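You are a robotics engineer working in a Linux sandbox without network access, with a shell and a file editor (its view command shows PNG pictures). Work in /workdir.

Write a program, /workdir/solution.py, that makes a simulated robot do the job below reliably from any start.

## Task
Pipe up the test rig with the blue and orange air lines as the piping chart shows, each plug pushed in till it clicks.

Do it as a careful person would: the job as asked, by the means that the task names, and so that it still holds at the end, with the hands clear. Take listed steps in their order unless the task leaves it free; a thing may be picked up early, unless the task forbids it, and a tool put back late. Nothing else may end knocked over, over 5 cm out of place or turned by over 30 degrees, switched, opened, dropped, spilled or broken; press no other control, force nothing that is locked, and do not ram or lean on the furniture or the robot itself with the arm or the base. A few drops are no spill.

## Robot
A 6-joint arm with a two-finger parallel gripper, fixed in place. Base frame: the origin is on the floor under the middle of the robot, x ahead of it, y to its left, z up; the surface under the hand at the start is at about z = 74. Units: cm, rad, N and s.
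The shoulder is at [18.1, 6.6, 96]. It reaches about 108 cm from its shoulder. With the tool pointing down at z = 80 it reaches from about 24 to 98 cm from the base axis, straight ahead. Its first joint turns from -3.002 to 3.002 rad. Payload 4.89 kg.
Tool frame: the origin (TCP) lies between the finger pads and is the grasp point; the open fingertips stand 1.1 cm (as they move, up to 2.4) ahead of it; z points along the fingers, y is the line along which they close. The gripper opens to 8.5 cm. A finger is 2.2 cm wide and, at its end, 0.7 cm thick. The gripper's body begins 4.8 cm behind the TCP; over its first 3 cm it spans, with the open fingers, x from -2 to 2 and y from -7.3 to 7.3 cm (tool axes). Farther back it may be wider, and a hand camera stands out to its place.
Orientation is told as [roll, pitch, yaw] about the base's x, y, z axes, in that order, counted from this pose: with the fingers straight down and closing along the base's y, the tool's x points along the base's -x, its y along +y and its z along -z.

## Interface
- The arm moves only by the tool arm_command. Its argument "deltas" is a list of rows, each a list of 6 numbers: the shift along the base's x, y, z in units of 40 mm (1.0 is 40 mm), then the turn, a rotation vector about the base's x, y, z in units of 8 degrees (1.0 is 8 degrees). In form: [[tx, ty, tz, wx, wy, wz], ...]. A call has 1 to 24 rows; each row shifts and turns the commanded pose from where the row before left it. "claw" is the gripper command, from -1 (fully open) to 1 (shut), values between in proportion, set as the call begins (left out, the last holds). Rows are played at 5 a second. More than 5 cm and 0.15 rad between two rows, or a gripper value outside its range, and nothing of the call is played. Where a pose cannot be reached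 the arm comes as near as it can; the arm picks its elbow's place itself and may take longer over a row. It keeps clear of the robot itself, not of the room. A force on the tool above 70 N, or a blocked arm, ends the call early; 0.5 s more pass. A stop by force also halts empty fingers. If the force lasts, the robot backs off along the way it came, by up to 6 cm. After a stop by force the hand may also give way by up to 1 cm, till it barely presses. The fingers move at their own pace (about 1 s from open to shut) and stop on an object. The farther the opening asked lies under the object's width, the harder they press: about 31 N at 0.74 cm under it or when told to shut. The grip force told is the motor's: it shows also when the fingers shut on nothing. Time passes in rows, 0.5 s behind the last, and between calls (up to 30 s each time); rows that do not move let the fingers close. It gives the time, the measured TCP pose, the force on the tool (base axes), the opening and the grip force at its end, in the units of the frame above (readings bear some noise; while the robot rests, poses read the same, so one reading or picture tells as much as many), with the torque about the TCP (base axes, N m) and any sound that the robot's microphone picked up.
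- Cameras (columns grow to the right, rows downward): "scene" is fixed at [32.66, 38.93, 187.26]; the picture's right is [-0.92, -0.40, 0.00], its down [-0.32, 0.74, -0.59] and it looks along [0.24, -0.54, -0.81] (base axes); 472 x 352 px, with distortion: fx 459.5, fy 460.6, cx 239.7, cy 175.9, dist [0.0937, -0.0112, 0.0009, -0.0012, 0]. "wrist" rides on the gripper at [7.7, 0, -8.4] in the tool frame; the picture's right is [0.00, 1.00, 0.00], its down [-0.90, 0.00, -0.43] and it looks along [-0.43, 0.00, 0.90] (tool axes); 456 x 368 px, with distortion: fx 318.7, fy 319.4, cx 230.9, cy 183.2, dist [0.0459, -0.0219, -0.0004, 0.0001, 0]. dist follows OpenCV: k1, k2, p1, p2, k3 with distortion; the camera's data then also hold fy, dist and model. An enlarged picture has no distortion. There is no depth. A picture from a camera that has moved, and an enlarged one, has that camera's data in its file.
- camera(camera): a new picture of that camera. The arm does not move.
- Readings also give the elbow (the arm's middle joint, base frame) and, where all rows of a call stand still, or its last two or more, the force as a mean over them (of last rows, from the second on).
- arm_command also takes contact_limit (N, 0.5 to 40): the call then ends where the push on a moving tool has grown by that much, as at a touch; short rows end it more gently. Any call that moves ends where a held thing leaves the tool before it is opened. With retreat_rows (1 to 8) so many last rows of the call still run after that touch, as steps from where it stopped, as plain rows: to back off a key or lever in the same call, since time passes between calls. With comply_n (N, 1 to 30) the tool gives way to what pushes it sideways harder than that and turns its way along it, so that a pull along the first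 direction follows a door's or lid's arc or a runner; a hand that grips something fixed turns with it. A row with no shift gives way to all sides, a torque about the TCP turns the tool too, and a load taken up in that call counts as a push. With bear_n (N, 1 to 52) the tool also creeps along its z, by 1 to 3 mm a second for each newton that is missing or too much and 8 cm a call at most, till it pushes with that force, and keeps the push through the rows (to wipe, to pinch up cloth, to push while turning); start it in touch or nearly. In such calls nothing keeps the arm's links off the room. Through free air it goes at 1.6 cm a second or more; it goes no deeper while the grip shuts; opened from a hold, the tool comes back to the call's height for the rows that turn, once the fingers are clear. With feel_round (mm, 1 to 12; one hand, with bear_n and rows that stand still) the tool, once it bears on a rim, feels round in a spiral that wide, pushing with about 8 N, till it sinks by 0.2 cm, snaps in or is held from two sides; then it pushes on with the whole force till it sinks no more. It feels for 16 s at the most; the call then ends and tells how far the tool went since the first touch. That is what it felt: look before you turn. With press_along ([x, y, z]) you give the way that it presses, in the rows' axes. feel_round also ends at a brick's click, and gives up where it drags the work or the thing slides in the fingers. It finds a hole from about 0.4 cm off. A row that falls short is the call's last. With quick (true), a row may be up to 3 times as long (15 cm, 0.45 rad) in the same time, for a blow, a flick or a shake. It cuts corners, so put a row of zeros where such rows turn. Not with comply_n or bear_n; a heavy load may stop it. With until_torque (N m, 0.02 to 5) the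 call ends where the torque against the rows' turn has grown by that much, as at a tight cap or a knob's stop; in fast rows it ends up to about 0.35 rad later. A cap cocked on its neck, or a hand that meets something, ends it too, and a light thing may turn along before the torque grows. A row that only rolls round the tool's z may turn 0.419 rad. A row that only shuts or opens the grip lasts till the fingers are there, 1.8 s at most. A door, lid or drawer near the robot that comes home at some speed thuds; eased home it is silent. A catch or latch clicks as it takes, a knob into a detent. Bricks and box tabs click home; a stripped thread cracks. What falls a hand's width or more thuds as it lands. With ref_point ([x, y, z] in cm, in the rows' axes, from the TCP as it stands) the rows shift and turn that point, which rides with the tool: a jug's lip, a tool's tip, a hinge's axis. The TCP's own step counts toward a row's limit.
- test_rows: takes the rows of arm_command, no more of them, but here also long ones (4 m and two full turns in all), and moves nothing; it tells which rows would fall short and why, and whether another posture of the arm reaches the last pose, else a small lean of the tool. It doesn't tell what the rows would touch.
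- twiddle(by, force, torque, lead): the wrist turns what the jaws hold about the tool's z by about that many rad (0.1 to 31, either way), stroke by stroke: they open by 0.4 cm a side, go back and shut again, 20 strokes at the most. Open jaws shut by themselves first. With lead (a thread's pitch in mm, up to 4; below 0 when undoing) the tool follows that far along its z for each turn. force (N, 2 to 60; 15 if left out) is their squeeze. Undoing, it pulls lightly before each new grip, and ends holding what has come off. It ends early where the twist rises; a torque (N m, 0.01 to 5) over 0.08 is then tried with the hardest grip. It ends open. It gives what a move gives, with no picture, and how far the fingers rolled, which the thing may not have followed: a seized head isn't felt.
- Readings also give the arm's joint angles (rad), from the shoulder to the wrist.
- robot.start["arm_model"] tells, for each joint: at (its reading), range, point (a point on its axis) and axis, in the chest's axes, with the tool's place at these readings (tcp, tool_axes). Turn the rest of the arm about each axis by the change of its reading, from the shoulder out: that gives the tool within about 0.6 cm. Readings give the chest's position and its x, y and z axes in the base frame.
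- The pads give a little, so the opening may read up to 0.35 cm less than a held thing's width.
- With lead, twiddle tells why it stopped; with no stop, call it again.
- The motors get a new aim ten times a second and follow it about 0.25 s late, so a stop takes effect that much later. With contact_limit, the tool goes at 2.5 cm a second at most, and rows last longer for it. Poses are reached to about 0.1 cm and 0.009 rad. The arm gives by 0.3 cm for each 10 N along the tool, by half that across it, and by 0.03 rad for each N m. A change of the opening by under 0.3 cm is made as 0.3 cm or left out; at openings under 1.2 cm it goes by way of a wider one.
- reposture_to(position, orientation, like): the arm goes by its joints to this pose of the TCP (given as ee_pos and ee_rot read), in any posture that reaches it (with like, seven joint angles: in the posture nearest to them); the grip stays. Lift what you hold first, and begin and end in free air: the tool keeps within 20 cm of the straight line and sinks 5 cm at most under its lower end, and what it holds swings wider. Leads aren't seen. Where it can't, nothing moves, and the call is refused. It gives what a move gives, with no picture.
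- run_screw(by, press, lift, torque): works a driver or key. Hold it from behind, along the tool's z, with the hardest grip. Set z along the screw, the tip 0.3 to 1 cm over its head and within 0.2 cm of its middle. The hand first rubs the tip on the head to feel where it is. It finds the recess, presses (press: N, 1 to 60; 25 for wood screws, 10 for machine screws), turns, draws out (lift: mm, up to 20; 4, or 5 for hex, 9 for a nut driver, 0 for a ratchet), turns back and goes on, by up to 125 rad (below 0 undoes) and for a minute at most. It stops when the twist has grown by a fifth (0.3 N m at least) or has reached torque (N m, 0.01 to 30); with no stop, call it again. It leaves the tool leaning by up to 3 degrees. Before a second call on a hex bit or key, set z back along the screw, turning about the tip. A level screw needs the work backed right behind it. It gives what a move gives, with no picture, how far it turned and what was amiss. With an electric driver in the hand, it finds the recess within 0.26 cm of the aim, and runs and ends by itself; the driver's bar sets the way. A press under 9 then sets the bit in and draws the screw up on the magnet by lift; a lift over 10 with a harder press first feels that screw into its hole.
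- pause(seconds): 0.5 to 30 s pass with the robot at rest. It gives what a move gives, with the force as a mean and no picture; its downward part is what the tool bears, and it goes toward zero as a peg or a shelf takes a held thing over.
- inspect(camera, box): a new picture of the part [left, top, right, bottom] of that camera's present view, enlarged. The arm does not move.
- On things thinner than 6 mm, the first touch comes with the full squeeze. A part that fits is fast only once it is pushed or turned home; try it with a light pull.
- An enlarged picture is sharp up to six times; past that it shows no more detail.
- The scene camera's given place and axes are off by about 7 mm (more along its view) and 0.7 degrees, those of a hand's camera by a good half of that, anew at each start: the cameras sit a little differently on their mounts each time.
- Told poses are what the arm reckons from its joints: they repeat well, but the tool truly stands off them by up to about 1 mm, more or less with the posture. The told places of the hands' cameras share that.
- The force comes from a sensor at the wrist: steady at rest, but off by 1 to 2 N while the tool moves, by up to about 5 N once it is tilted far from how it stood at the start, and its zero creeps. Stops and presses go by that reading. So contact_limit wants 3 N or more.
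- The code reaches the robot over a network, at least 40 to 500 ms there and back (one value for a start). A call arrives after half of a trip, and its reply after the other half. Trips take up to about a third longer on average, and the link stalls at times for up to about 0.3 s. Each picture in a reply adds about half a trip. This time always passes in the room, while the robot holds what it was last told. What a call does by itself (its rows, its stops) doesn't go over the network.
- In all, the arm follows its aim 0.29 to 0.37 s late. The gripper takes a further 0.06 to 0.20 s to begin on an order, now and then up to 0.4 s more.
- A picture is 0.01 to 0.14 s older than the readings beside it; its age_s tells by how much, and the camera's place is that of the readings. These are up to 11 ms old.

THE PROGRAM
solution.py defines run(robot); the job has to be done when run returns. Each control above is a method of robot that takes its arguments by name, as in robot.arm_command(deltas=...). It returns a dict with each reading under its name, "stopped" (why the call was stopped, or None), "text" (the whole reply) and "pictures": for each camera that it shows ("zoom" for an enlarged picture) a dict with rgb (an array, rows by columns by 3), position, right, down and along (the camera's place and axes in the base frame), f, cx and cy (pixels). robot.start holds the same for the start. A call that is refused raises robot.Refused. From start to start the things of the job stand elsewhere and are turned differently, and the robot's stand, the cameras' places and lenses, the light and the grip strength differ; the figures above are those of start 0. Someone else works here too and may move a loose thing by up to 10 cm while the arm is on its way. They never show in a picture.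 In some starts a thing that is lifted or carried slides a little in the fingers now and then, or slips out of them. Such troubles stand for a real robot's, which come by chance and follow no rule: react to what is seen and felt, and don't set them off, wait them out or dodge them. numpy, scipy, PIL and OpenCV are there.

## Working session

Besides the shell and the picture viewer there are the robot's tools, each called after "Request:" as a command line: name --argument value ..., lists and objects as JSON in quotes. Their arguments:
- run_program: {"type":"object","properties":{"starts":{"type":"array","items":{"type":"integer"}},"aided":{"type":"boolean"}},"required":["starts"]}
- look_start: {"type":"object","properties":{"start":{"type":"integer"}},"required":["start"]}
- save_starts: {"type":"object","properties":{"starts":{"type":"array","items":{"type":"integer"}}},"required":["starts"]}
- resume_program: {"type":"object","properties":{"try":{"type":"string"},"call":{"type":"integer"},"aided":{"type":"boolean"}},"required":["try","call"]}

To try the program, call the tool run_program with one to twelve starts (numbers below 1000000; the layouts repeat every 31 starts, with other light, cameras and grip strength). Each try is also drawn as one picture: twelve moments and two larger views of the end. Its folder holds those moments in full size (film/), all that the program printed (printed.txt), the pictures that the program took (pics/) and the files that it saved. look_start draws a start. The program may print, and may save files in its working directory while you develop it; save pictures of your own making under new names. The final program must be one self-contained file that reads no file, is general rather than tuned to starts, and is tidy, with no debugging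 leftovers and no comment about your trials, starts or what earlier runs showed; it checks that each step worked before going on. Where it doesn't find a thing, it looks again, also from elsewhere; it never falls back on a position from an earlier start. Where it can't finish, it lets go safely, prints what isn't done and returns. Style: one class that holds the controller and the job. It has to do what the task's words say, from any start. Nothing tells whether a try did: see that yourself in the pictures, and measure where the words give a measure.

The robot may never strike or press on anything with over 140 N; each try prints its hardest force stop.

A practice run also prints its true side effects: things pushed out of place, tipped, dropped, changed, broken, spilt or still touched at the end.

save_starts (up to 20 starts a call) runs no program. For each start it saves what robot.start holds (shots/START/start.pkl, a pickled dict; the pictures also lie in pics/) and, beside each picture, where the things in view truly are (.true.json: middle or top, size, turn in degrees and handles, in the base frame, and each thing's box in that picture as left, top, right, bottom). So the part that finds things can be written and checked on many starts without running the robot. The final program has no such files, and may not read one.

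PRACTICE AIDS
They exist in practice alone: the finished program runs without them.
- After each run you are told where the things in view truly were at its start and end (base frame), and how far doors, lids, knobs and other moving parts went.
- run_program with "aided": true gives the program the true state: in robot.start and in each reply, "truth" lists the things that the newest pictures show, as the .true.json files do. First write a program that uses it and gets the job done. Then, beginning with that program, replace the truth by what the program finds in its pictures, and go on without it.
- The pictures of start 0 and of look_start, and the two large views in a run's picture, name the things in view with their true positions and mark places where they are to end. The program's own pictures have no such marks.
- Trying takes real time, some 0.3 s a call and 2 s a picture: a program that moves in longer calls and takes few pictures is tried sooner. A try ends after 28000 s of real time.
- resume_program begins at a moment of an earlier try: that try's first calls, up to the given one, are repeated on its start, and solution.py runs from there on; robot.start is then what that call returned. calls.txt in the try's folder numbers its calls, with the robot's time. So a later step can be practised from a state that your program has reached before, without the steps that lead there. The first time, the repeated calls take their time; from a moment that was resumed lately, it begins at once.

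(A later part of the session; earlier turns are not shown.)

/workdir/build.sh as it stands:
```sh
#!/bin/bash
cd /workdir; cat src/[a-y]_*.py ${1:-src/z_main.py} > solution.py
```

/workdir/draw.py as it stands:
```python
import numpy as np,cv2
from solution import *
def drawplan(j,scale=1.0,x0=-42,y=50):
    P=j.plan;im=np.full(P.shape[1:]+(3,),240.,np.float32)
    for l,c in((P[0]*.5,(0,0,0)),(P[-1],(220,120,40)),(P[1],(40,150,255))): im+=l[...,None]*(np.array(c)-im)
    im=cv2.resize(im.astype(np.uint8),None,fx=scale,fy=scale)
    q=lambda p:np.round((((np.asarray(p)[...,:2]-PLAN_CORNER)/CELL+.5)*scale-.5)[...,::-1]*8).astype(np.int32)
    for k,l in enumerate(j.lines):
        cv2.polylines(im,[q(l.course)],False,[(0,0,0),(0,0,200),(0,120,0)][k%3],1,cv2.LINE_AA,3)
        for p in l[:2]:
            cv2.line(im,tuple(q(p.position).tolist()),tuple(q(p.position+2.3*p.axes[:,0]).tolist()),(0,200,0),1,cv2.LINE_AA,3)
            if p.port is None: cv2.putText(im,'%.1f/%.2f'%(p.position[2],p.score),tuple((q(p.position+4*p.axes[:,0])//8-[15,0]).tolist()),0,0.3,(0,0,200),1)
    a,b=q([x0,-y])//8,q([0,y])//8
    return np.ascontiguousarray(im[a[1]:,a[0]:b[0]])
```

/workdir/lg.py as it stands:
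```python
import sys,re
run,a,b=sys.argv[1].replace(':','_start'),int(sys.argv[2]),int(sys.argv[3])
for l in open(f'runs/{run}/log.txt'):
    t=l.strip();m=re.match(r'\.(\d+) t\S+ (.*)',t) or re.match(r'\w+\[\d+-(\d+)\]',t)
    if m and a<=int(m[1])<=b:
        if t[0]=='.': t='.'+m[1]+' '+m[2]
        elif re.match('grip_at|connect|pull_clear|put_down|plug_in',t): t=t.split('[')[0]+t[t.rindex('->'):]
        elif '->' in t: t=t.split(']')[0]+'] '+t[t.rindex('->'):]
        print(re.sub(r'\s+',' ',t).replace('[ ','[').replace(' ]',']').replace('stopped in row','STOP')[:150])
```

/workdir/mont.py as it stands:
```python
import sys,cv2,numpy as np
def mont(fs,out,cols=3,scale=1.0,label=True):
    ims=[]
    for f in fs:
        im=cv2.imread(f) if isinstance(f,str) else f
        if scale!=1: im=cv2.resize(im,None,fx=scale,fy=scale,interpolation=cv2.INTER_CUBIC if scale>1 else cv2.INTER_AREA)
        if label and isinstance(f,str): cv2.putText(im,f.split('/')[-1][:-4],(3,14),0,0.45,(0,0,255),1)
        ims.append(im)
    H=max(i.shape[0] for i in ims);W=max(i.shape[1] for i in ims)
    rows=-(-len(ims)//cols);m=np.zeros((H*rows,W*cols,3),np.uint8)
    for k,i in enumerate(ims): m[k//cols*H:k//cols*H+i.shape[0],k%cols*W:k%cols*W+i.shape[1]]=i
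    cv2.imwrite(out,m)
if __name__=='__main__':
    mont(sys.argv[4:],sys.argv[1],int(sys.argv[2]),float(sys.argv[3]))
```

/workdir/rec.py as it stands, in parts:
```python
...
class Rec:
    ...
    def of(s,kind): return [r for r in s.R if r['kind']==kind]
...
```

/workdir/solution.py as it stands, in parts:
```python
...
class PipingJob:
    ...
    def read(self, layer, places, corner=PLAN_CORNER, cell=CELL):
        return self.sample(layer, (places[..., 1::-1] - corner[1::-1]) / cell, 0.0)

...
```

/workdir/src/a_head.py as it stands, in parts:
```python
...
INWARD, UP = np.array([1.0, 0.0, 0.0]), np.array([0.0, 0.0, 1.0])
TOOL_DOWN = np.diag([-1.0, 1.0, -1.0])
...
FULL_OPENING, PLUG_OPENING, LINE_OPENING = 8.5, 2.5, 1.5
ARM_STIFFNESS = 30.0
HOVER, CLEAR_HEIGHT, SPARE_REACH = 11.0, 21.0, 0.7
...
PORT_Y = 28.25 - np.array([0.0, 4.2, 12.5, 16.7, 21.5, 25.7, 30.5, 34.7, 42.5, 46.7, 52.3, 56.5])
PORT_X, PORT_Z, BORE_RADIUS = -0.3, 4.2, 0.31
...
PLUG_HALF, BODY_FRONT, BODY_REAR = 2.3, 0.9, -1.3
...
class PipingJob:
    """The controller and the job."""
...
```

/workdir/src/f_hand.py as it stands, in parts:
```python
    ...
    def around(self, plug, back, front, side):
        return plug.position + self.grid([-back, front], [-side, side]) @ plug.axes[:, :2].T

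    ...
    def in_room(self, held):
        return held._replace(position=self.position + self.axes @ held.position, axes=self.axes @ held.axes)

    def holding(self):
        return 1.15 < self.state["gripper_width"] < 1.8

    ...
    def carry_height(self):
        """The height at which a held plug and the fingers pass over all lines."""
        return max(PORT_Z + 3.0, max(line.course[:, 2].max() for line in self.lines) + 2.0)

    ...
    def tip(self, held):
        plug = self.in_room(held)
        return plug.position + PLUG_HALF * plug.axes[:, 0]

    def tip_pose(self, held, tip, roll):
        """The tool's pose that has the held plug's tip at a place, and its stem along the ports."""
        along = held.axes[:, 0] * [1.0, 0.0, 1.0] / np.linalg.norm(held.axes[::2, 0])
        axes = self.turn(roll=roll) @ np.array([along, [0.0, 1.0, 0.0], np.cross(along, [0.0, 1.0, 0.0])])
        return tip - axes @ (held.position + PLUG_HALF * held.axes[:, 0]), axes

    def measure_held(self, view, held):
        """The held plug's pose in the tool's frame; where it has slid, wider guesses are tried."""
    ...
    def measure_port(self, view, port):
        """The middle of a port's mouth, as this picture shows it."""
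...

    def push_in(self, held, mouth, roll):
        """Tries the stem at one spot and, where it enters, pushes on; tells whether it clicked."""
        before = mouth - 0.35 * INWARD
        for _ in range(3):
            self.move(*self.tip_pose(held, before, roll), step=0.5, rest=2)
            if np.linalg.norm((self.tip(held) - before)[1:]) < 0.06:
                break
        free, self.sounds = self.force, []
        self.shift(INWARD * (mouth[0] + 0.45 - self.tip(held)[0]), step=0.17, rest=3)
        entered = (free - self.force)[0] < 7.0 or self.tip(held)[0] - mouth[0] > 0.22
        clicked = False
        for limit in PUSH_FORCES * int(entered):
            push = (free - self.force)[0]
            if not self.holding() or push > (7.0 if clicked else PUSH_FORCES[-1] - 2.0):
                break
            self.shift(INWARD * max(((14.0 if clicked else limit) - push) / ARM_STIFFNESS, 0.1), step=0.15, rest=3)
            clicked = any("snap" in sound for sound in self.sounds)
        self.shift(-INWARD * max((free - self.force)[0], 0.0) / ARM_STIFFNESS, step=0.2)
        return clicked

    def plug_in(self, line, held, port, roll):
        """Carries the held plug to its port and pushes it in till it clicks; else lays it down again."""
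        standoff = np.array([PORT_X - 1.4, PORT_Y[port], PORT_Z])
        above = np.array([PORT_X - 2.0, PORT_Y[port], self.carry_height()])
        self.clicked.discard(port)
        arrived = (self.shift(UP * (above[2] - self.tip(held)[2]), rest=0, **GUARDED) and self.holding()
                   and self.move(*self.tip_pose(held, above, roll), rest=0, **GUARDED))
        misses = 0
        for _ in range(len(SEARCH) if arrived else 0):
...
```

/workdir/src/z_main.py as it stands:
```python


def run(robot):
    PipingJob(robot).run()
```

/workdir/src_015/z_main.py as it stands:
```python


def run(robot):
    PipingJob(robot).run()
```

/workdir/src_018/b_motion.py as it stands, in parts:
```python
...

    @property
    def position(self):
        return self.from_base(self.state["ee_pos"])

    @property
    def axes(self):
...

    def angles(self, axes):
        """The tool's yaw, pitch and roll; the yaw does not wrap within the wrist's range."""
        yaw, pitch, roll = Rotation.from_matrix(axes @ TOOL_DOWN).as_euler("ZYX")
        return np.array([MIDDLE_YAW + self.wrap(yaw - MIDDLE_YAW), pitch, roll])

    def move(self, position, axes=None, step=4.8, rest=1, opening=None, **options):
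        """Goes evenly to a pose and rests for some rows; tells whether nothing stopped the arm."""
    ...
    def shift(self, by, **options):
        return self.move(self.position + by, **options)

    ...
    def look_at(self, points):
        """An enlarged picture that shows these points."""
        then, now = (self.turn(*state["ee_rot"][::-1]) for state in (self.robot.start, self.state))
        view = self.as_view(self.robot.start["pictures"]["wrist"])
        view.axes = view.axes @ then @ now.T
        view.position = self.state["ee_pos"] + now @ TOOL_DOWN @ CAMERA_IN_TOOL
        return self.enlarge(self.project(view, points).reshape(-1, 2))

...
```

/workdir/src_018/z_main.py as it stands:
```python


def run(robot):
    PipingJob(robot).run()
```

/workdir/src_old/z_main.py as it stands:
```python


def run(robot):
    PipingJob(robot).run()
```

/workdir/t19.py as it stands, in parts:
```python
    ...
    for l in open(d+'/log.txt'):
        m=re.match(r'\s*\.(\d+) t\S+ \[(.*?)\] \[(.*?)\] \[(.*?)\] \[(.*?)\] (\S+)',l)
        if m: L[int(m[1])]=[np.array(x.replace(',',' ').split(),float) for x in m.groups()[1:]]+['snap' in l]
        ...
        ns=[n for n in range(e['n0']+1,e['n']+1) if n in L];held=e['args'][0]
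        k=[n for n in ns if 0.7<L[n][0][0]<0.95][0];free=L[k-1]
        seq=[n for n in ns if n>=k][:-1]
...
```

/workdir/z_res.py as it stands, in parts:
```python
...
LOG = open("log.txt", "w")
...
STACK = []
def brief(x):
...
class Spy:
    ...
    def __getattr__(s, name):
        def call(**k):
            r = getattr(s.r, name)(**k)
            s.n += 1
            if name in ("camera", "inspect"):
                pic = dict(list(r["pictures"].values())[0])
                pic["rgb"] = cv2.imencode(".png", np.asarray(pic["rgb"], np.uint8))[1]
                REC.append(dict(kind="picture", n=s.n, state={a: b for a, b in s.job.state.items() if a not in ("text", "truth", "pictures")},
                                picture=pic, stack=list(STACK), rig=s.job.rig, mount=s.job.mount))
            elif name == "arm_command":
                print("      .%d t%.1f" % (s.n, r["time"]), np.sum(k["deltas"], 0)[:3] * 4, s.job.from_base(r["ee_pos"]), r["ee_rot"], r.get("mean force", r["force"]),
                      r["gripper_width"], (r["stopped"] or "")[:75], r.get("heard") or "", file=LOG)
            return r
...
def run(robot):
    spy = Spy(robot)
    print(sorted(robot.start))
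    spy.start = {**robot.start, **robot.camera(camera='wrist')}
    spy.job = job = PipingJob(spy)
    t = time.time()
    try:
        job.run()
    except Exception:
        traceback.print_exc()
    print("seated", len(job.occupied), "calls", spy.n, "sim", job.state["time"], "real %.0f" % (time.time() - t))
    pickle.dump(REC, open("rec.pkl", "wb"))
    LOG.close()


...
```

```bash
cd /workdir && sed -i 's/k=\[n for n in ns if 0.7<L\[n\]\[0\]\[0\]<0.95\]\[0\]/k=[n for n in ns[1:] if L[n][0][0]>0.5][0]/' t19.py && python3 t19.py
```

```text
295 force before snap [13.23 13.96 14.45 14.98 19.29 22.83]
width (array([  0,   9,   0, 286]), array([1.1 , 1.35, 1.5 , 1.55, 1.7 ]))
017_start10 160 True 21.61 2.28 1.52 1.59 0.01 -0.04 0.00 1.60 0.02 0.00 1.00
017_start10 192 True 21.95 2.21 1.33 1.54 0.01 -0.04 -0.01 1.60 0.01 0.00 1.00
017_start10 224 True 22.94 5.36 1.33 1.43 -0.00 -0.05 -0.00 1.60 0.02 0.00 1.00
017_start10 276 True 22.25 5.37 -0.65 1.60 -0.01 0.02 -0.00 1.60 0.02 -0.16 -1.00
017_start10 544 True 19.86 2.04 1.26 1.42 -0.00 -0.03 -0.01 1.60 0.01 0.00 -1.00
017_start13 50 True 22.81 4.93 0.34 1.87 -0.01 0.00 0.00 1.58 0.02 -0.12 1.00
017_start13 107 True 19.86 1.53 1.66 1.65 0.01 -0.03 -0.00 1.58 0.02 0.00 1.00
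017_start13 168 True 20.27 -1.84 1.93 1.51 -0.01 -0.03 0.00 1.58 0.02 0.00 1.00
017_start13 200 True 23.08 -0.11 1.76 1.64 -0.01 -0.03 0.00 1.58 0.02 0.00 1.00
017_start14 156 True 14.11 -2.97 -0.35 1.34 0.51 0.23 -0.00 1.40 0.02 0.00 1.00
017_start14 185 True 14.47 2.96 3.47 1.32 0.42 0.14 -0.01 1.44 0.01 -0.24 -1.00
018_start51 104 True 20.20 1.07 2.19 1.63 0.02 -0.03 -0.00 1.59 0.01 0.00 1.00
018_start51 136 True 24.29 1.74 -0.22 1.80 -0.00 0.02 -0.00 1.59 0.02 -0.08 1.00
018_start54 113 True 19.57 -2.98 1.06 1.41 0.01 -0.03 -0.00 1.60 0.01 0.00 1.00
018_start57 305 True 19.68 2.76 0.20 1.51 -0.04 -0.03 0.00 1.59 0.02 0.00 1.00
018_start58 438 True 14.55 2.80 3.10 1.45 -0.32 0.15 0.02 1.48 0.01 0.00 -1.00
021_start51 312 False 27.50 3.16 4.36 1.52 0.48 -0.02 -0.01 1.39 0.02 0.00 1.00
021_start51 329 False 28.26 3.21 6.55 1.49 0.49 -0.02 -0.00 1.39 0.02 0.00 1.00
021_start51 356 False 26.00 -1.81 4.44 1.50 0.50 -0.03 -0.01 1.39 0.02 0.00 1.00
021_start51 367 False 26.51 4.64 5.33 1.53 0.50 -0.04 -0.01 1.39 0.02 0.00 1.00
021_start51 417 False 28.72 3.71 3.94 1.51 -0.42 -0.04 0.00 1.45 0.02 0.00 1.00
021_start51 433 True 16.23 1.09 5.11 1.55 -0.47 -0.04 -0.00 1.39 0.01 0.00 1.00
```

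```bash
cd /workdir && python3 - <<'E'
p='src/b_motion.py';s=open(p).read()
s=s.replace('''    def angles(self, axes):''','''    @property
    def torque(self):
        return np.array(self.state["torque"], float) @ self.turn(self.rig[2])

    def angles(self, axes):''')
open(p,'w').write(s)
p='src/a_head.py';s=open(p).read()
s=s.replace('ARM_STIFFNESS = 30.0','ARM_STIFFNESS, WRIST_STIFFNESS = 30.0, 33.0')
open(p,'w').write(s)
p='src/f_hand.py';s=open(p).read()
s=s.replace('''    def push_in(self''','''    def eased_pose(self, held, force, torque):
        """The tool's pose, turned about the stem so as to take the bending load off it."""
        lever = self.tip(held) - 0.6 * INWARD - self.position
        bending = (torque - np.cross(lever, force) / 100) * [0.0, 1.0, 1.0]
        turn = cv2.Rodrigues(np.clip(bending / WRIST_STIFFNESS, -0.025, 0.025))[0]
        return self.position + lever - turn @ lever, turn @ self.axes

    def push_in(self''')
s=s.replace('''        free, self.sounds = self.force, []
''','''        free, untwisted, self.sounds = self.force, self.torque, []
''')
s=s.replace('''            self.shift(INWARD * max(((14.0 if clicked else limit) - push) / ARM_STIFFNESS, 0.1), step=0.15, rest=3)
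''','''            position, axes = self.position, self.axes
            if push > 18.0:
                position, axes = self.eased_pose(held, self.force - free, self.torque - untwisted)
            deeper = max(((14.0 if clicked else limit) - push) / ARM_STIFFNESS, 0.1)
            self.move(position + deeper * INWARD, axes, step=0.15, rest=3)
''')
open(p,'w').write(s)
for p in('src/z_dev.py','z_res.py'):
    s=open(p).read()
    s=s.replace('''r.get("heard") or "", file=LOG)''','''r.get("heard") or "", r["torque"] if "push_in" in STACK else "", file=LOG)''')
    open(p,'w').write(s)
E
./build.sh z_res.py; python3 -c "import ast;ast.parse(open('solution.py').read())"; wc -l runs/021_start51/calls.txt; sed -n '290,296p;806,814p' runs/021_start51/calls.txt; head -3 runs/021_start51/calls.txt; grep -n "^ *\.29[0-4] " runs/021_start51/log.txt | cut -c1-60
```

```text
965 runs/021_start51/calls.txt
290 624.2 s inspect
291 627.1 s arm_command
292 627.3 s inspect
293 627.6 s inspect
294 630.0 s arm_command
295 630.3 s inspect
296 630.6 s inspect
806 1701.5 s arm_command
807 1701.8 s inspect
808 1702.1 s inspect
809 1704.5 s arm_command
810 1704.8 s inspect
811 1705.1 s inspect
812 1715.5 s arm_command
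813 1715.8 s inspect
814 1717.5 s arm_command
1 2.6 s arm_command
2 2.8 s camera
3 5.6 s arm_command
243:      .290 t1704.5 [ 15.6  -12.47 -10.21] [-14.2    3.86
246:      .293 t1715.5 [ -3.31  30.5  -25.63] [-17.49  34.42
```

Request:
resume_program --try "021_start51" --call 809 --aided false

```text
start 51: the program ran to its end; ended at 1823 s after 63 calls; force stops 0; side effects: none; picture: runs/022_start51/film.png
truly, at the start (base frame, cm): blue air line middle [66.9, -23.5, 74.3]; blue line plug middle [79.8, -23.9, 74.7], turned -104.0 degrees; blue line plug middle [78.4, -29.3, 74.7], turned -104.0 degrees; orange air line middle [66.9, -12.6, 74.3]; orange line plug middle [79.8, -12.6, 74.7], turned -102.0 degrees; orange line plug middle [78.6, -18.0, 74.7], turned -102.0 degrees; blue air line middle [64.4, 1.5, 74.4]; blue line plug middle [75.7, 7.8, 74.7], turned -71.0 degrees; blue line plug middle [77.0, 2.9, 74.7], turned -70.0 degrees; orange air line middle [73.0, -4.0, 74.4]; orange line plug middle [85.6, -2.5, 74.7], turned -95.0 degrees; orange line plug middle [85.4, -8.0, 74.7], turned -94.0 degrees; blue air line middle [63.3, -46.3, 74.3]; blue line plug middle [75.7, -49.8, 74.7], turned -118.0 degrees; blue line plug middle [73.0, -54.7, 74.7], turned -118.0 degrees; orange air line middle [70.5, -35.1, 74.3]
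truly, at the end (base frame, cm): blue air line middle [79.0, -22.6, 76.4]; blue line plug middle [88.5, -6.9, 78.2], turned -90.0 degrees; blue line plug middle [88.5, -36.9, 78.2], turned -90.0 degrees; orange air line middle [79.0, -25.5, 76.4]; orange line plug middle [88.6, -11.1, 78.2], turned -90.0 degrees; orange line plug middle [88.6, -41.1, 78.2], turned -90.0 degrees; blue air line middle [77.2, -4.6, 76.0]; blue line plug middle [88.5, 5.6, 78.2], turned -90.0 degrees; blue line plug middle [88.6, -15.9, 78.2], turned -91.0 degrees; orange air line middle [78.0, -11.1, 76.2]; orange line plug middle [88.6, -20.1, 78.2], turned 90.0 degrees; orange line plug middle [88.5, 1.4, 78.2], turned 90.0 degrees; blue air line middle [77.8, -37.4, 76.3]; blue line plug middle [88.5, -24.9, 78.2], turned -90.0 degrees; blue line plug middle [88.5, -50.9, 78.2], turned -89.0 degrees; orange air line middle [76.8, -37.9, 75.8]
['arm_model', 'chest axes', 'chest position', 'ee_pos', 'ee_rot', 'elbow', 'force', 'grip_force', 'gripper_width', 'joint angles', "joints allow a turn about the tool's z of", 'mean force', 'pictures', 'stopped', 'stops so far', 'text', 'time', 'torque']
seated 12 calls 62 sim 1821.8 real 186
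```

```bash
cd /workdir && python3 lg.py 022:51 31 52 | cut -c1-170; grep -c . runs/022_start51/log.txt
```

```text
survey[22-31] -> None
.32 [-3.41 30.41 -25.45] [-17.72 34.16 14.49] [-0.005, -0.002, -2.266] [0.23, -0.03, 0.0] 8.53
examine[31-33] -> <O [-18.25 33.31 1.02] rpy(-0.545 0.033 -2.260) s1.00>
.34 [-0.21 -0.46 -0.42] [-17.96 33.7 14.11] [0.005, 0.033, -2.255] [0.01, 0.48, 0.19] 2.49
.35 [0.03 0. -11.04] [-17.91 33.7 3.04] [-0.002, 0.036, -2.262] [0.3, -0.1, -0.6] 2.49
.36 [0. 0. 0.] [-17.91 33.7 3.06] [-0.002, 0.036, -2.262] [0.25, 0.14, -0.5] 2.49
.37 [0. 0. 0.] [-17.91 33.7 3.05] [-0.002, 0.036, -2.262] [0.22, 0.14, -0.46] 1.39
grip_at-> True
pick_up[33-37] -> <O [-0.59 -0.01 2.01] rpy(-0.543 -0.003 0.003) s1.00>
.38 [0. 0. 6.25] [-17.96 33.71 9.26] [-0.002, 0.036, -2.262] [0.0, 0.5, -0.2] 1.39
.39 [4.52 -10.99 -0.02] [-13.36 22.65 9.31] [0.0, 0.023, -1.466] [0.0, -0.1, -0.2] 1.39
.40 [4.52 -10.99 -0.02] [-8.86 11.63 9.24] [-0.002, 0.014, -0.66] [-0.4, 0.3, -0.6] 1.39
.41 [3.77 -9.16 -0.01] [-5.04 2.39 9.25] [0.0, 0.0, 0.002] [-0.2, 0.1, -0.3] 1.39
.42 [0.46 0.16 -3.04] [-4.57 2.56 6.24] [0.0, 0.0, 0.002] [0.33, 0.32, -0.17] 1.39
measure_held[43-43] -> <O [-0.64 0.01 2.17] rpy(-0.538 -0.043 -0.005) s1.00>
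measure_port[43-43] -> [-0.3 2.51 4.26]
.44 [1.07 -0.04 0.21] [-3.49 2.57 6.46] [-0.003, 0.047, 0.002] [-0.11, 0.29, -0.17] 1.39 [-0.01, 0.0, -0.04]
.45 [0.8 0. 0.] [-2.75 2.54 6.45] [-0.002, 0.049, 0.004] [-2.71, 1.73, 0.81] 1.39 [0.02, 0.05, 0.0]
.46 [0.58 0. 0.] [-2.27 2.55 6.48] [-0.002, 0.053, 0.001] [-7.19, 1.32, 1.07] 1.39 [0.06, 0.09, -0.03]
.47 [0.43 0. 0.] [-2.07 2.54 6.5] [-0.002, 0.059, 0.002] [-14.64, 1.61, 2.35] 1.39 [-0.01, 0.24, -0.03]
.48 [0.22 0. 0.] [-1.69 2.52 6.47] [-0.001, 0.056, 0.002] [-9.9, 2.49, 1.62] 1.39 snap [-0.06, 0.18, -0.01]
.49 [-0.33 -0. 0.] [-1.71 2.53 6.45] [-0.003, 0.047, 0.002] [-0.2, 0.7, -1.0] 1.39 [-0.02, 0.04, -0.03]
push_in[43-49] -> True
.50 [0. 0. 0.] [-1.71 2.53 6.45] [-0.003, 0.047, 0.002] [0.15, 0.51, -0.69] 2.49
.51 [0.09 0.01 2.] [-1.71 2.56 8.47] [-0.003, 0.047, 0.002] [-0.1, 0.3, -0.1] 2.49
.52 [0. 0. 11.57] [-1.69 2.58 19.99] [-0.003, 0.047, 0.002] [0.1, 0.1, -0.2] 4.96
53
```

```bash
cd /workdir && cp z_res.py z_res2.py && cat >> z_res2.py <<'E'


_held = PipingJob.measure_held


def cocked(self, view, held):
    h = _held(self, view, held)
    axes = h.axes @ self.turn(roll=-Rotation.from_matrix(TOOL_DOWN @ h.axes).as_euler("xyz")[0])
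    axes = axes @ self.turn(pitch=-0.06) @ axes.T @ h.axes
    return h._replace(position=h.position + PLUG_HALF * (h.axes[:, 0] - axes[:, 0]), axes=axes)


PipingJob.measure_held = cocked
E
./build.sh z_res2.py
```

```text
(no output)
```

Request:
resume_program --try "021_start51" --call 809 --aided false

```text
start 51: the program ran to its end; ended at 5565 s after 1974 calls; force stops 0; side effects: none; picture: runs/023_start51/film.png
truly, at the start (base frame, cm): blue air line middle [66.9, -23.5, 74.3]; blue line plug middle [79.8, -23.9, 74.7], turned -104.0 degrees; blue line plug middle [78.4, -29.3, 74.7], turned -104.0 degrees; orange air line middle [66.9, -12.6, 74.3]; orange line plug middle [79.8, -12.6, 74.7], turned -102.0 degrees; orange line plug middle [78.6, -18.0, 74.7], turned -102.0 degrees; blue air line middle [64.4, 1.5, 74.4]; blue line plug middle [75.7, 7.8, 74.7], turned -71.0 degrees; blue line plug middle [77.0, 2.9, 74.7], turned -70.0 degrees; orange air line middle [73.0, -4.0, 74.4]; orange line plug middle [85.6, -2.5, 74.7], turned -95.0 degrees; orange line plug middle [85.4, -8.0, 74.7], turned -94.0 degrees; blue air line middle [63.3, -46.3, 74.3]; blue line plug middle [75.7, -49.8, 74.7], turned -118.0 degrees; blue line plug middle [73.0, -54.7, 74.7], turned -118.0 degrees; orange air line middle [70.5, -35.1, 74.3]
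truly, at the end (base frame, cm): blue air line middle [78.8, -22.4, 76.3]; blue line plug middle [88.5, -6.9, 78.2], turned -90.0 degrees; blue line plug middle [88.5, -36.9, 78.2], turned -90.0 degrees; orange air line middle [79.0, -25.1, 76.2]; orange line plug middle [88.6, -11.1, 78.2], turned -89.0 degrees; orange line plug middle [88.6, -41.1, 78.2], turned -91.0 degrees; blue air line middle [77.2, -5.1, 75.9]; blue line plug middle [88.5, 5.6, 78.2], turned -90.0 degrees; blue line plug middle [88.6, -15.9, 78.2], turned -90.0 degrees; orange air line middle [78.1, -11.3, 76.2]; orange line plug middle [88.6, -20.1, 78.2], turned 91.0 degrees; orange line plug middle [88.5, 1.4, 78.2], turned 90.0 degrees; blue air line middle [77.9, -37.4, 76.3]; blue line plug middle [88.5, -24.9, 78.2], turned -90.0 degrees; blue line plug middle [88.5, -50.9, 78.2], turned -90.0 degrees; orange air line middle [76.8, -37.9, 75.8]
['arm_model', 'chest axes', 'chest position', 'ee_pos', 'ee_rot', 'elbow', 'force', 'grip_force', 'gripper_width', 'joint angles', "joints allow a turn about the tool's z of", 'mean force', 'pictures', 'stopped', 'stops so far', 'text', 'time', 'torque']
seated 12 calls 1973 sim 5564.0 real 6311
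```

```bash
cd /workdir && python3 lg.py 023:51 42 75 | cut -c1-170 | head -40
```

```text
.42 [0.42 0.19 -3.01] [-4.6 2.6 6.27] [0.003, -0.007, 0.0] [0.36, -0.04, -0.33] 1.39
measure_held[43-43] -> <O [-0.67 0. 1.98] rpy(-0.542 -0.012 -0.008) s1.00>
measure_port[43-43] -> [-0.3 2.51 4.26]
.44 [1.13 -0.07 0.15] [-3.53 2.58 6.41] [-0.003, 0.07, 0.005] [-0.4, 0.34, -0.62] 1.39 [-0.01, -0.05, -0.03]
.45 [0.85 0. 0.] [-2.71 2.55 6.33] [-0.003, 0.071, 0.005] [-1.09, -0.58, -0.18] 1.39 [0.04, 0.04, -0.06]
.46 [0.64 0. 0.] [-2.36 2.54 6.35] [-0.002, 0.082, 0.007] [-13.69, 1.56, 0.95] 1.39 [-0.03, 0.16, -0.02]
.47 [0.22 0. 0.] [-2.33 2.54 6.35] [-0.002, 0.085, 0.005] [-21.47, 1.69, 3.27] 1.39 [-0.04, 0.21, -0.02]
.48 [0.09 0. -0.01] [-2.3 2.54 6.34] [0.0, 0.085, 0.007] [-22.79, 3.46, 3.41] 1.39 [0.0, 0.25, 0.03]
.49 [0.09 0. -0.01] [-2.29 2.54 6.32] [0.0, 0.079, 0.009] [-25.7, 3.14, 3.83] 1.39 [0.05, 0.23, 0.02]
.50 [0.09 0. -0.01] [-2.25 2.54 6.32] [0.0, 0.08, 0.009] [-28.7, 2.84, 4.28] 1.39 [0.04, 0.28, 0.01]
.51 [-0.94 -0. 0.] [-2.27 2.55 6.27] [-0.004, 0.056, 0.007] [5.5, 0.6, -4.0] 1.39 [-0.02, -0.04, -0.04]
push_in[43-51] -> False
.52 [-2.29 -0. 0.] [-4.72 2.52 6.38] [-0.004, 0.059, 0.007] [0.4, 0.3, 0.1] 1.39
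.53 [0.2 0.05 -0.02] [-4.52 2.62 6.36] [0.004, 0.069, -0.002] [0.15, 0.31, 0.04] 1.39
measure_held[54-54] -> <O [-0.79 -0.03 2.17] rpy(-0.532 -0.034 -0.005) s1.00>
measure_port[54-54] -> [-0.3 2.53 4.24]
.55 [1. -0.04 0.25] [-3.51 2.56 6.55] [-0.002, 0.094, -0.002] [-0.15, 0.37, -0.08] 1.39 [-0.03, 0.03, -0.03]
.56 [-0.01 0.02 0.06] [-3.53 2.59 6.64] [-0.002, 0.094, -0.002] [0.0, 0.45, 0.08] 1.39 [-0.04, 0.02, -0.02]
.57 [0.8 0. 0.] [-2.83 2.61 6.55] [-0.002, 0.098, -0.002] [-2.4, -0.1, -1.31] 1.39 [-0.03, 0.06, -0.03]
.58 [0.59 0. 0.] [-2.46 2.52 6.45] [0.002, 0.11, 0.005] [-11.03, 0.6, -3.33] 1.39 [-0.07, 0.27, -0.03]
.59 [0.3 0. 0.] [-2.42 2.53 6.46] [0.002, 0.117, 0.005] [-17.34, 0.44, -1.36] 1.39 [-0.04, 0.38, -0.02]
.60 [0.12 0. 0.] [-2.39 2.53 6.47] [0.002, 0.12, 0.005] [-22.44, 0.69, -0.57] 1.39 [-0.03, 0.47, -0.02]
.61 [0.09 0. -0.01] [-2.37 2.54 6.47] [0.002, 0.12, 0.005] [-22.7, 0.59, -0.72] 1.39 [-0.01, 0.42, -0.02]
.62 [0.1 -0. -0.01] [-2.34 2.53 6.44] [0.0, 0.117, 0.003] [-25.51, 0.28, -0.2] 1.39 [-0.01, 0.47, -0.03]
.63 [0.09 -0. -0.01] [-2.32 2.53 6.43] [0.002, 0.115, 0.003] [-29.99, 2.06, 0.69] 1.39 [0.04, 0.52, 0.01]
.64 [-1. -0. 0.] [-2.36 2.54 6.39] [-0.002, 0.084, 0.003] [3.1, -0.6, -5.5] 1.39 [0.02, -0.04, -0.05]
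push_in[54-64] -> False
.65 [-2.24 -0. 0.] [-4.66 2.57 6.61] [-0.002, 0.085, 0.004] [0.5, 0.6, -0.1] 1.39
.66 [0.09 0.03 -0.04] [-4.57 2.62 6.55] [0.003, 0.096, 0.003] [0.02, 0.58, -0.24] 1.39
measure_held[67-67] -> <O [-0.83 -0. 2.25] rpy(-0.545 -0.025 -0.009) s1.00>
measure_port[67-67] -> [-0.3 2.55 4.2]
.68 [0.99 -0.04 0.28] [-3.63 2.6 6.83] [-0.002, 0.084, -0.005] [-0.12, 0.54, -0.21] 1.39 [-0.04, -0.01, -0.02]
.69 [0.85 0. 0.] [-2.92 2.55 6.84] [-0.002, 0.091, -0.005] [-6.73, 0.45, 0.53] 1.39 [-0.05, 0.02, -0.05]
.70 [0.45 0. 0.] [-2.89 2.55 6.86] [-0.001, 0.103, -0.005] [-20.1, 1.45, 3.35] 1.39 [-0.06, 0.3, -0.01]
.71 [0.09 0. -0.01] [-2.9 2.55 6.84] [-0.003, 0.098, -0.005] [-23.5, 1.05, 3.39] 1.39 [-0.03, 0.32, -0.01]
.72 [0.09 -0. -0.01] [-2.9 2.53 6.83] [-0.002, 0.099, -0.002] [-27.63, 2.58, 4.4] 1.39 [-0.02, 0.38, 0.03]
.73 [-0.92 -0. 0.] [-2.95 2.56 6.79] [-0.004, 0.075, -0.004] [-0.6, 0.4, -0.1] 1.39 [-0.01, 0.0, -0.03]
push_in[67-73] -> False
.74 [-1.7 -0. 0.] [-4.66 2.6 6.83] [-0.004, 0.073, -0.004] [-0.1, 0.3, -0.3] 1.39
.75 [0.03 -0.02 -0.18] [-4.65 2.61 6.59] [0.003, 0.084, 0.005] [-0.19, 0.32, 0.09] 1.39
```

```bash
cd /workdir && cat > t20.py <<'E'
from rec import *
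import re
d='runs/'+sys.argv[1].replace(':','_start');r=Rec(sys.argv[1]);j=r.j;L={};yaw=r.pics[max(r.pics)]['rig'][2]
for l in open(d+'/log.txt'):
    m=re.match(r'\s*\.(\d+) t\S+ \[(.*?)\] \[(.*?)\] \[(.*?)\] \[(.*?)\] (\S+)',l)
    if m: L[int(m[1])]=[np.array(x.replace(',',' ').split(),float) for x in m.groups()[1:]]+['snap' in l]
out=[]
for e in r.of('push_in'):
    ns=[n for n in range(e['n0']+1,e['n']+1) if n in L];held=e['args'][0]
    k=[n for n in ns[1:] if L[n][0][0]>0.5][0];free=L[k-1];seq=[n for n in ns if n>=k][:-1]
    sn=[n for n in seq if L[n][5]];pre=[n for n in seq if not sn or n<sn[0]]
    top=max(pre,key=lambda n:-L[n][3][0]) if pre else k
    f=(L[top][3]-free[3])@j.turn(yaw);eu=Rotation.from_matrix(TOOL_DOWN@held.axes).as_euler('xyz')
    out.append([e['n'],e['result'],-f[0],f[1],f[2],L[top][1][0]-free[1][0],eu[0],free[2][1],free[4][0],e['args'][1][1]-PORT_Y[5],e['args'][1][2]-PORT_Z])
A=np.array(out,float);print(len(A))
print('n ok F Fy Fz depth roll toolpitch width aimy aimz')
for a in A[(np.abs(A[:,9])<0.1)&(np.abs(A[:,10])<0.1)|(A[:,1]>0)]: print('%d %d'%tuple(a[:2]),' '.join('%.2f'%v for v in a[2:]))
E
python3 t20.py 023:51 | head -50
```

```text
136
n ok F Fy Fz depth roll toolpitch width aimy aimz
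51 0 28.30 2.52 4.90 1.28 -0.54 0.07 1.39 -0.04 0.06
64 0 29.99 1.63 0.61 1.21 -0.53 0.09 1.39 -0.02 0.04
96 0 27.43 1.80 1.66 1.17 -0.54 0.07 1.39 0.02 0.06
105 0 27.57 2.49 5.35 0.79 -0.51 0.06 1.39 0.00 0.02
174 0 27.46 2.36 2.63 1.25 -0.50 0.08 1.39 -0.02 0.04
186 0 27.21 2.20 3.53 1.19 -0.53 0.07 1.39 0.02 0.04
216 0 27.87 2.60 5.73 0.75 -0.53 0.06 1.39 0.00 0.02
307 0 26.64 2.50 3.54 1.17 0.45 0.09 1.45 -0.02 0.02
318 0 26.03 1.70 0.86 1.12 0.48 0.11 1.39 0.00 0.02
327 0 27.93 2.17 3.61 0.69 0.51 0.10 1.39 0.00 0.02
360 0 27.36 2.40 2.32 1.17 0.53 0.10 1.39 0.02 0.04
424 0 26.47 2.87 2.58 1.21 0.55 0.08 1.39 -0.02 0.04
433 0 27.56 0.74 6.20 0.72 0.55 0.09 1.39 0.02 0.06
466 0 28.03 2.08 4.52 0.71 0.56 0.10 1.39 0.00 0.04
478 0 29.47 1.43 1.48 1.25 0.54 0.08 1.39 0.00 0.04
562 0 27.10 2.05 2.78 1.18 0.50 0.11 1.39 -0.02 0.04
574 0 26.53 0.16 1.75 1.15 0.51 0.10 1.39 0.00 0.02
586 0 28.67 2.92 0.30 1.30 0.51 0.11 1.39 0.00 0.04
638 0 27.02 2.04 2.23 1.19 0.53 0.09 1.39 0.02 0.08
685 0 26.54 0.55 3.20 1.19 0.61 0.08 1.45 0.00 0.04
696 0 26.20 2.39 2.55 1.11 0.57 0.12 1.39 0.00 0.00
706 0 27.47 2.35 5.31 0.70 0.55 0.12 1.39 0.02 0.04
726 0 26.27 2.19 4.93 0.75 0.55 0.12 1.39 0.00 0.06
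737 0 27.33 1.34 5.61 0.78 0.55 0.14 1.39 0.00 0.02
817 0 9.92 1.08 2.62 0.52 0.46 0.09 1.45 -0.02 0.06
839 0 29.76 1.79 1.60 1.18 0.49 0.11 1.39 0.00 0.02
868 0 26.93 2.12 4.68 0.66 0.50 0.09 1.39 0.00 0.06
899 0 26.77 2.08 2.81 1.12 0.51 0.08 1.39 0.00 0.04
934 0 27.24 2.95 5.41 1.15 -0.52 0.11 1.39 -0.02 0.06
940 0 10.93 1.01 2.87 0.66 -0.55 0.13 1.39 0.00 0.02
1066 0 26.50 1.89 2.61 1.17 0.47 0.08 1.45 -0.02 0.02
1077 0 27.27 2.25 2.15 1.11 0.48 0.10 1.39 0.00 0.04
1089 0 26.95 2.56 1.58 1.13 0.51 0.10 1.39 0.00 0.04
1109 0 26.64 2.96 2.12 1.21 0.51 0.09 1.39 0.00 0.04
1118 0 27.38 1.97 4.38 0.82 0.51 0.07 1.39 -0.02 0.02
1140 0 27.15 1.92 0.19 1.25 0.53 0.07 1.39 0.02 0.02
1186 0 28.25 2.86 4.66 1.20 0.51 0.09 1.39 -0.02 0.00
1197 0 26.32 2.10 3.16 1.12 0.54 0.11 1.39 -0.02 0.04
1206 0 27.77 2.31 7.25 0.72 0.55 0.11 1.39 -0.02 0.04
1215 0 27.01 -0.51 4.15 0.87 0.54 0.13 1.39 0.02 0.00
1227 0 28.79 3.02 1.84 1.26 0.53 0.12 1.39 -0.02 0.02
1238 0 27.39 2.72 1.49 1.13 0.50 0.09 1.39 0.00 0.02
1248 0 26.90 2.08 5.36 0.72 0.55 0.09 1.39 0.00 0.06
1271 0 28.75 1.98 1.35 1.25 0.53 0.08 1.39 0.00 0.06
1326 0 26.99 2.25 2.29 1.25 0.49 0.08 1.39 0.00 0.04
1336 0 26.93 2.48 0.09 1.04 0.51 0.09 1.39 0.00 0.04
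1407 0 27.95 3.00 6.81 0.71 0.53 0.08 1.39 0.00 0.06
1442 0 27.84 2.65 4.49 1.18 0.53 0.13 1.39 -0.02 0.04
```

```bash
cd /workdir && python3 - <<'E'
p='src/b_motion.py';s=open(p).read()
a=s.index('    @property\n    def torque');b=s.index('    def angles(self')
open(p,'w').write(s[:a]+s[b:])
p='src/a_head.py';s=open(p).read()
open(p,'w').write(s.replace('ARM_STIFFNESS, WRIST_STIFFNESS = 30.0, 33.0','ARM_STIFFNESS = 30.0'))
p='src/f_hand.py';s=open(p).read();o=open('src_018/f_hand.py').read()
s=s[:s.index('    def eased_pose')]+o[o.index('    def push_in'):o.index('    def plug_in')]+s[s.index('    def plug_in'):]
open(p,'w').write(s)
E
cp z_res.py z_exp.py && cat >> z_exp.py <<'E'


def sweep(self, line, held, port, roll):
    standoff = np.array([PORT_X - 1.4, PORT_Y[port], PORT_Z])
    above = np.array([PORT_X - 2.0, PORT_Y[port], self.carry_height()])
    self.shift(UP * (above[2] - self.tip(held)[2]), rest=0)
    self.move(*self.tip_pose(held, above, roll), rest=0)
    for pitch, yaw in [(p, 0) for p in (0.0, -0.03, -0.06, -0.09, -0.12, -0.16, 0.0, 0.02, 0.04)] + [(-0.05, 0.04), (-0.05, -0.04), (-0.05, 0)]:
        self.move(*self.tip_pose(held, standoff, roll), rest=3)
        view = self.look_at(self.around(self.in_room(held), 3.8, 5.2, 1.5))
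        held, mouth = self.measure_held(view, held), self.measure_port(view, port)
        def pose(held, tip, roll, p=pitch, y=yaw):
            axes = self.turn(y, p) @ PipingJob.tip_pose(self, held, tip, roll)[1]
            return tip - axes @ (held.position + PLUG_HALF * held.axes[:, 0]), axes
        self.tip_pose = pose
        n = self.robot.n
        ok = self.push_in(held, mouth, roll)
        del self.tip_pose
        print("SWEEP", pitch, yaw, ok, self.robot.n - n, brief(held), file=LOG)
        self.shift(INWARD * (standoff[0] - self.tip(held)[0]), step=0.3)
        if not self.holding():
            break
    raise KeyError("end")


PipingJob.plug_in = sweep
E
./build.sh z_exp.py; python3 -c "import ast;ast.parse(open('solution.py').read())"; diff src/f_hand.py src_018/f_hand.py | grep -c '^[<>]'
```

```text
21
```

Request:
resume_program --try "021_start51" --call 809 --aided false

```text
start 51: the program ran to its end; ended at 2027 s after 174 calls; force stops 1, the hardest at 70 N; side effects: rig orange line1 a is still touched; picture: runs/024_start51/film.png
truly, at the start (base frame, cm): blue air line middle [66.9, -23.5, 74.3]; blue line plug middle [79.8, -23.9, 74.7], turned -104.0 degrees; blue line plug middle [78.4, -29.3, 74.7], turned -104.0 degrees; orange air line middle [66.9, -12.6, 74.3]; orange line plug middle [79.8, -12.6, 74.7], turned -102.0 degrees; orange line plug middle [78.6, -18.0, 74.7], turned -102.0 degrees; blue air line middle [64.4, 1.5, 74.4]; blue line plug middle [75.7, 7.8, 74.7], turned -71.0 degrees; blue line plug middle [77.0, 2.9, 74.7], turned -70.0 degrees; orange air line middle [73.0, -4.0, 74.4]; orange line plug middle [85.6, -2.5, 74.7], turned -95.0 degrees; orange line plug middle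 [85.4, -8.0, 74.7], turned -94.0 degrees; blue air line middle [63.3, -46.3, 74.3]; blue line plug middle [75.7, -49.8, 74.7], turned -118.0 degrees; blue line plug middle [73.0, -54.7, 74.7], turned -118.0 degrees; orange air line middle [70.5, -35.1, 74.3]
truly, at the end (base frame, cm): blue air line middle [79.0, -22.6, 76.4]; blue line plug middle [88.5, -6.9, 78.2], turned -90.0 degrees; orange air line middle [79.0, -25.5, 76.4]; orange line plug middle [88.6, -11.1, 78.2], turned -90.0 degrees; blue air line middle [77.3, -4.6, 75.9]; blue line plug middle [88.5, 5.6, 78.2], turned -90.0 degrees; blue line plug middle [88.6, -15.9, 78.2], turned -91.0 degrees; orange air line middle [76.7, -10.9, 76.0]; orange line plug middle [85.6, -20.1, 78.2], turned 89.0 degrees; orange line plug middle [88.5, 1.4, 78.2], turned 90.0 degrees; blue air line middle [77.8, -37.4, 76.3]; blue line plug middle [88.5, -24.9, 78.2], turned -90.0 degrees; orange air line middle [76.8, -37.9, 75.8]; orange line plug middle [88.5, -29.1, 78.2], turned -90.0 degrees; piping chart middle [120.3, -23.2, 87.3], turned -105.0 degrees
['arm_model', 'chest axes', 'chest position', 'ee_pos', 'ee_rot', 'elbow', 'force', 'grip_force', 'gripper_width', 'joint angles', "joints allow a turn about the tool's z of", 'mean force', 'pictures', 'stopped', 'stops so far', 'text', 'time', 'torque']
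Traceback (most recent call last):
  File "solution.py", line 1267, in run
    job.run()
    ~~~~~~~^^
  File "solution.py", line 1175, in run
    self.connect(line, port)
    ~~~~~~~~~~~~^^^^^^^^^^^^
  File "solution.py", line 1241, in g
    r = f(self, *a, **k)
  File "solution.py", line 1149, in connect
    if held and self.plug_in(line, held, port, tilt[1]):
                ~~~~~~~~~~~~^^^^^^^^^^^^^^^^^^^^^^^^^^^
  File "solution.py", line 1308, in sweep
    raise KeyError("end")
KeyError: 'end'
seated 11 calls 173 sim 2026.8 real 632
```

```bash
cd /workdir && grep SWEEP runs/024_start51/log.txt; python3 t20.py 024:51
```

```text
SWEEP 0.0 0 False 9 <O [-0.57  0.    2.05] rpy(-0.521 -0.036 -0.008) s1.00>
SWEEP -0.03 0 True 6 <O [-0.58  0.    2.09] rpy(-0.535 -0.044 -0.004) s1.00>
SWEEP -0.06 0 True 6 <O [-0.59 -0.01  2.12] rpy(-0.530 -0.044 -0.007) s1.00>
SWEEP -0.09 0 True 11 <O [-0.66 -0.02  2.1 ] rpy(-0.544 -0.045 -0.008) s1.00>
SWEEP -0.12 0 False 8 <O [-0.58  0.01  2.1 ] rpy(-0.526 -0.042 -0.009) s1.00>
SWEEP -0.16 0 False 9 <O [-0.7   0.02  2.15] rpy(-0.536 -0.006 -0.013) s1.00>
SWEEP 0.0 0 False 8 <O [-0.82 -0.02  2.26] rpy(-0.535 0.041 -0.013) s1.00>
SWEEP 0.02 0 False 8 <O [-0.77 -0.    2.26] rpy(-0.522 0.070 -0.005) s1.00>
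SWEEP 0.04 0 False 8 <O [-0.76 -0.01  2.27] rpy(-0.539 0.091 -0.009) s1.00>
SWEEP -0.05 0.04 True 8 <O [-0.78 -0.02  2.28] rpy(-0.546 0.123 -0.010) s0.99>
SWEEP -0.05 -0.04 True 10 <O [-0.75  0.01  2.25] rpy(-0.511 0.128 -0.006) s0.99>
SWEEP -0.05 0 True 8 <O [-0.74 -0.    2.27] rpy(-0.493 0.126 0.002) s0.99>
12
n ok F Fy Fz depth roll toolpitch width aimy aimz
49 0 28.18 2.65 5.14 1.56 -0.52 0.04 1.39 -0.02 0.02
58 1 13.85 0.23 2.34 1.47 -0.53 0.01 1.39 -0.02 0.00
67 1 14.85 0.46 0.00 1.53 -0.53 -0.02 1.39 -0.02 -0.02
81 1 21.59 -1.10 3.56 1.69 -0.54 -0.04 1.39 -0.02 0.04
92 0 27.70 2.31 4.13 1.36 -0.53 -0.08 1.39 -0.02 0.02
104 0 27.19 1.93 3.30 1.32 -0.54 -0.15 1.39 -0.02 0.04
115 0 28.55 1.73 2.26 1.50 -0.53 -0.04 1.39 -0.04 0.04
126 0 27.93 1.64 2.53 1.32 -0.52 -0.04 1.39 -0.02 0.02
137 0 27.98 2.10 1.86 1.33 -0.54 -0.05 1.39 0.00 0.02
148 1 18.85 0.19 2.17 1.72 -0.55 -0.17 1.39 -0.02 0.02
161 1 25.59 0.23 3.99 1.67 -0.51 -0.18 1.39 0.00 0.02
172 1 12.32 1.43 -0.18 1.52 -0.49 -0.18 1.39 0.02 0.02
```

```bash
cd /workdir && python3 - <<'E'
s=open('z_exp.py').read()
s=s.replace("[(p, 0) for p in (0.0, -0.03, -0.06, -0.09, -0.12, -0.16, 0.0, 0.02, 0.04)] + [(-0.05, 0.04), (-0.05, -0.04), (-0.05, 0)]","[(p, 0) for p in (-0.04, 0.0, -0.07, -0.04, 0.03, -0.1, -0.04, 0.06, -0.13)]")
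s=s.replace("    print(sorted(robot.start))\n    spy.start = {**robot.start, **robot.camera(camera='wrist')}\n","")
s=s.replace('''    except Exception:
        traceback.print_exc()''','''    except KeyError:
        pass''')
open('z_exp.py','w').write(s)
E
./build.sh z_exp.py
```

```text
(no output)
```

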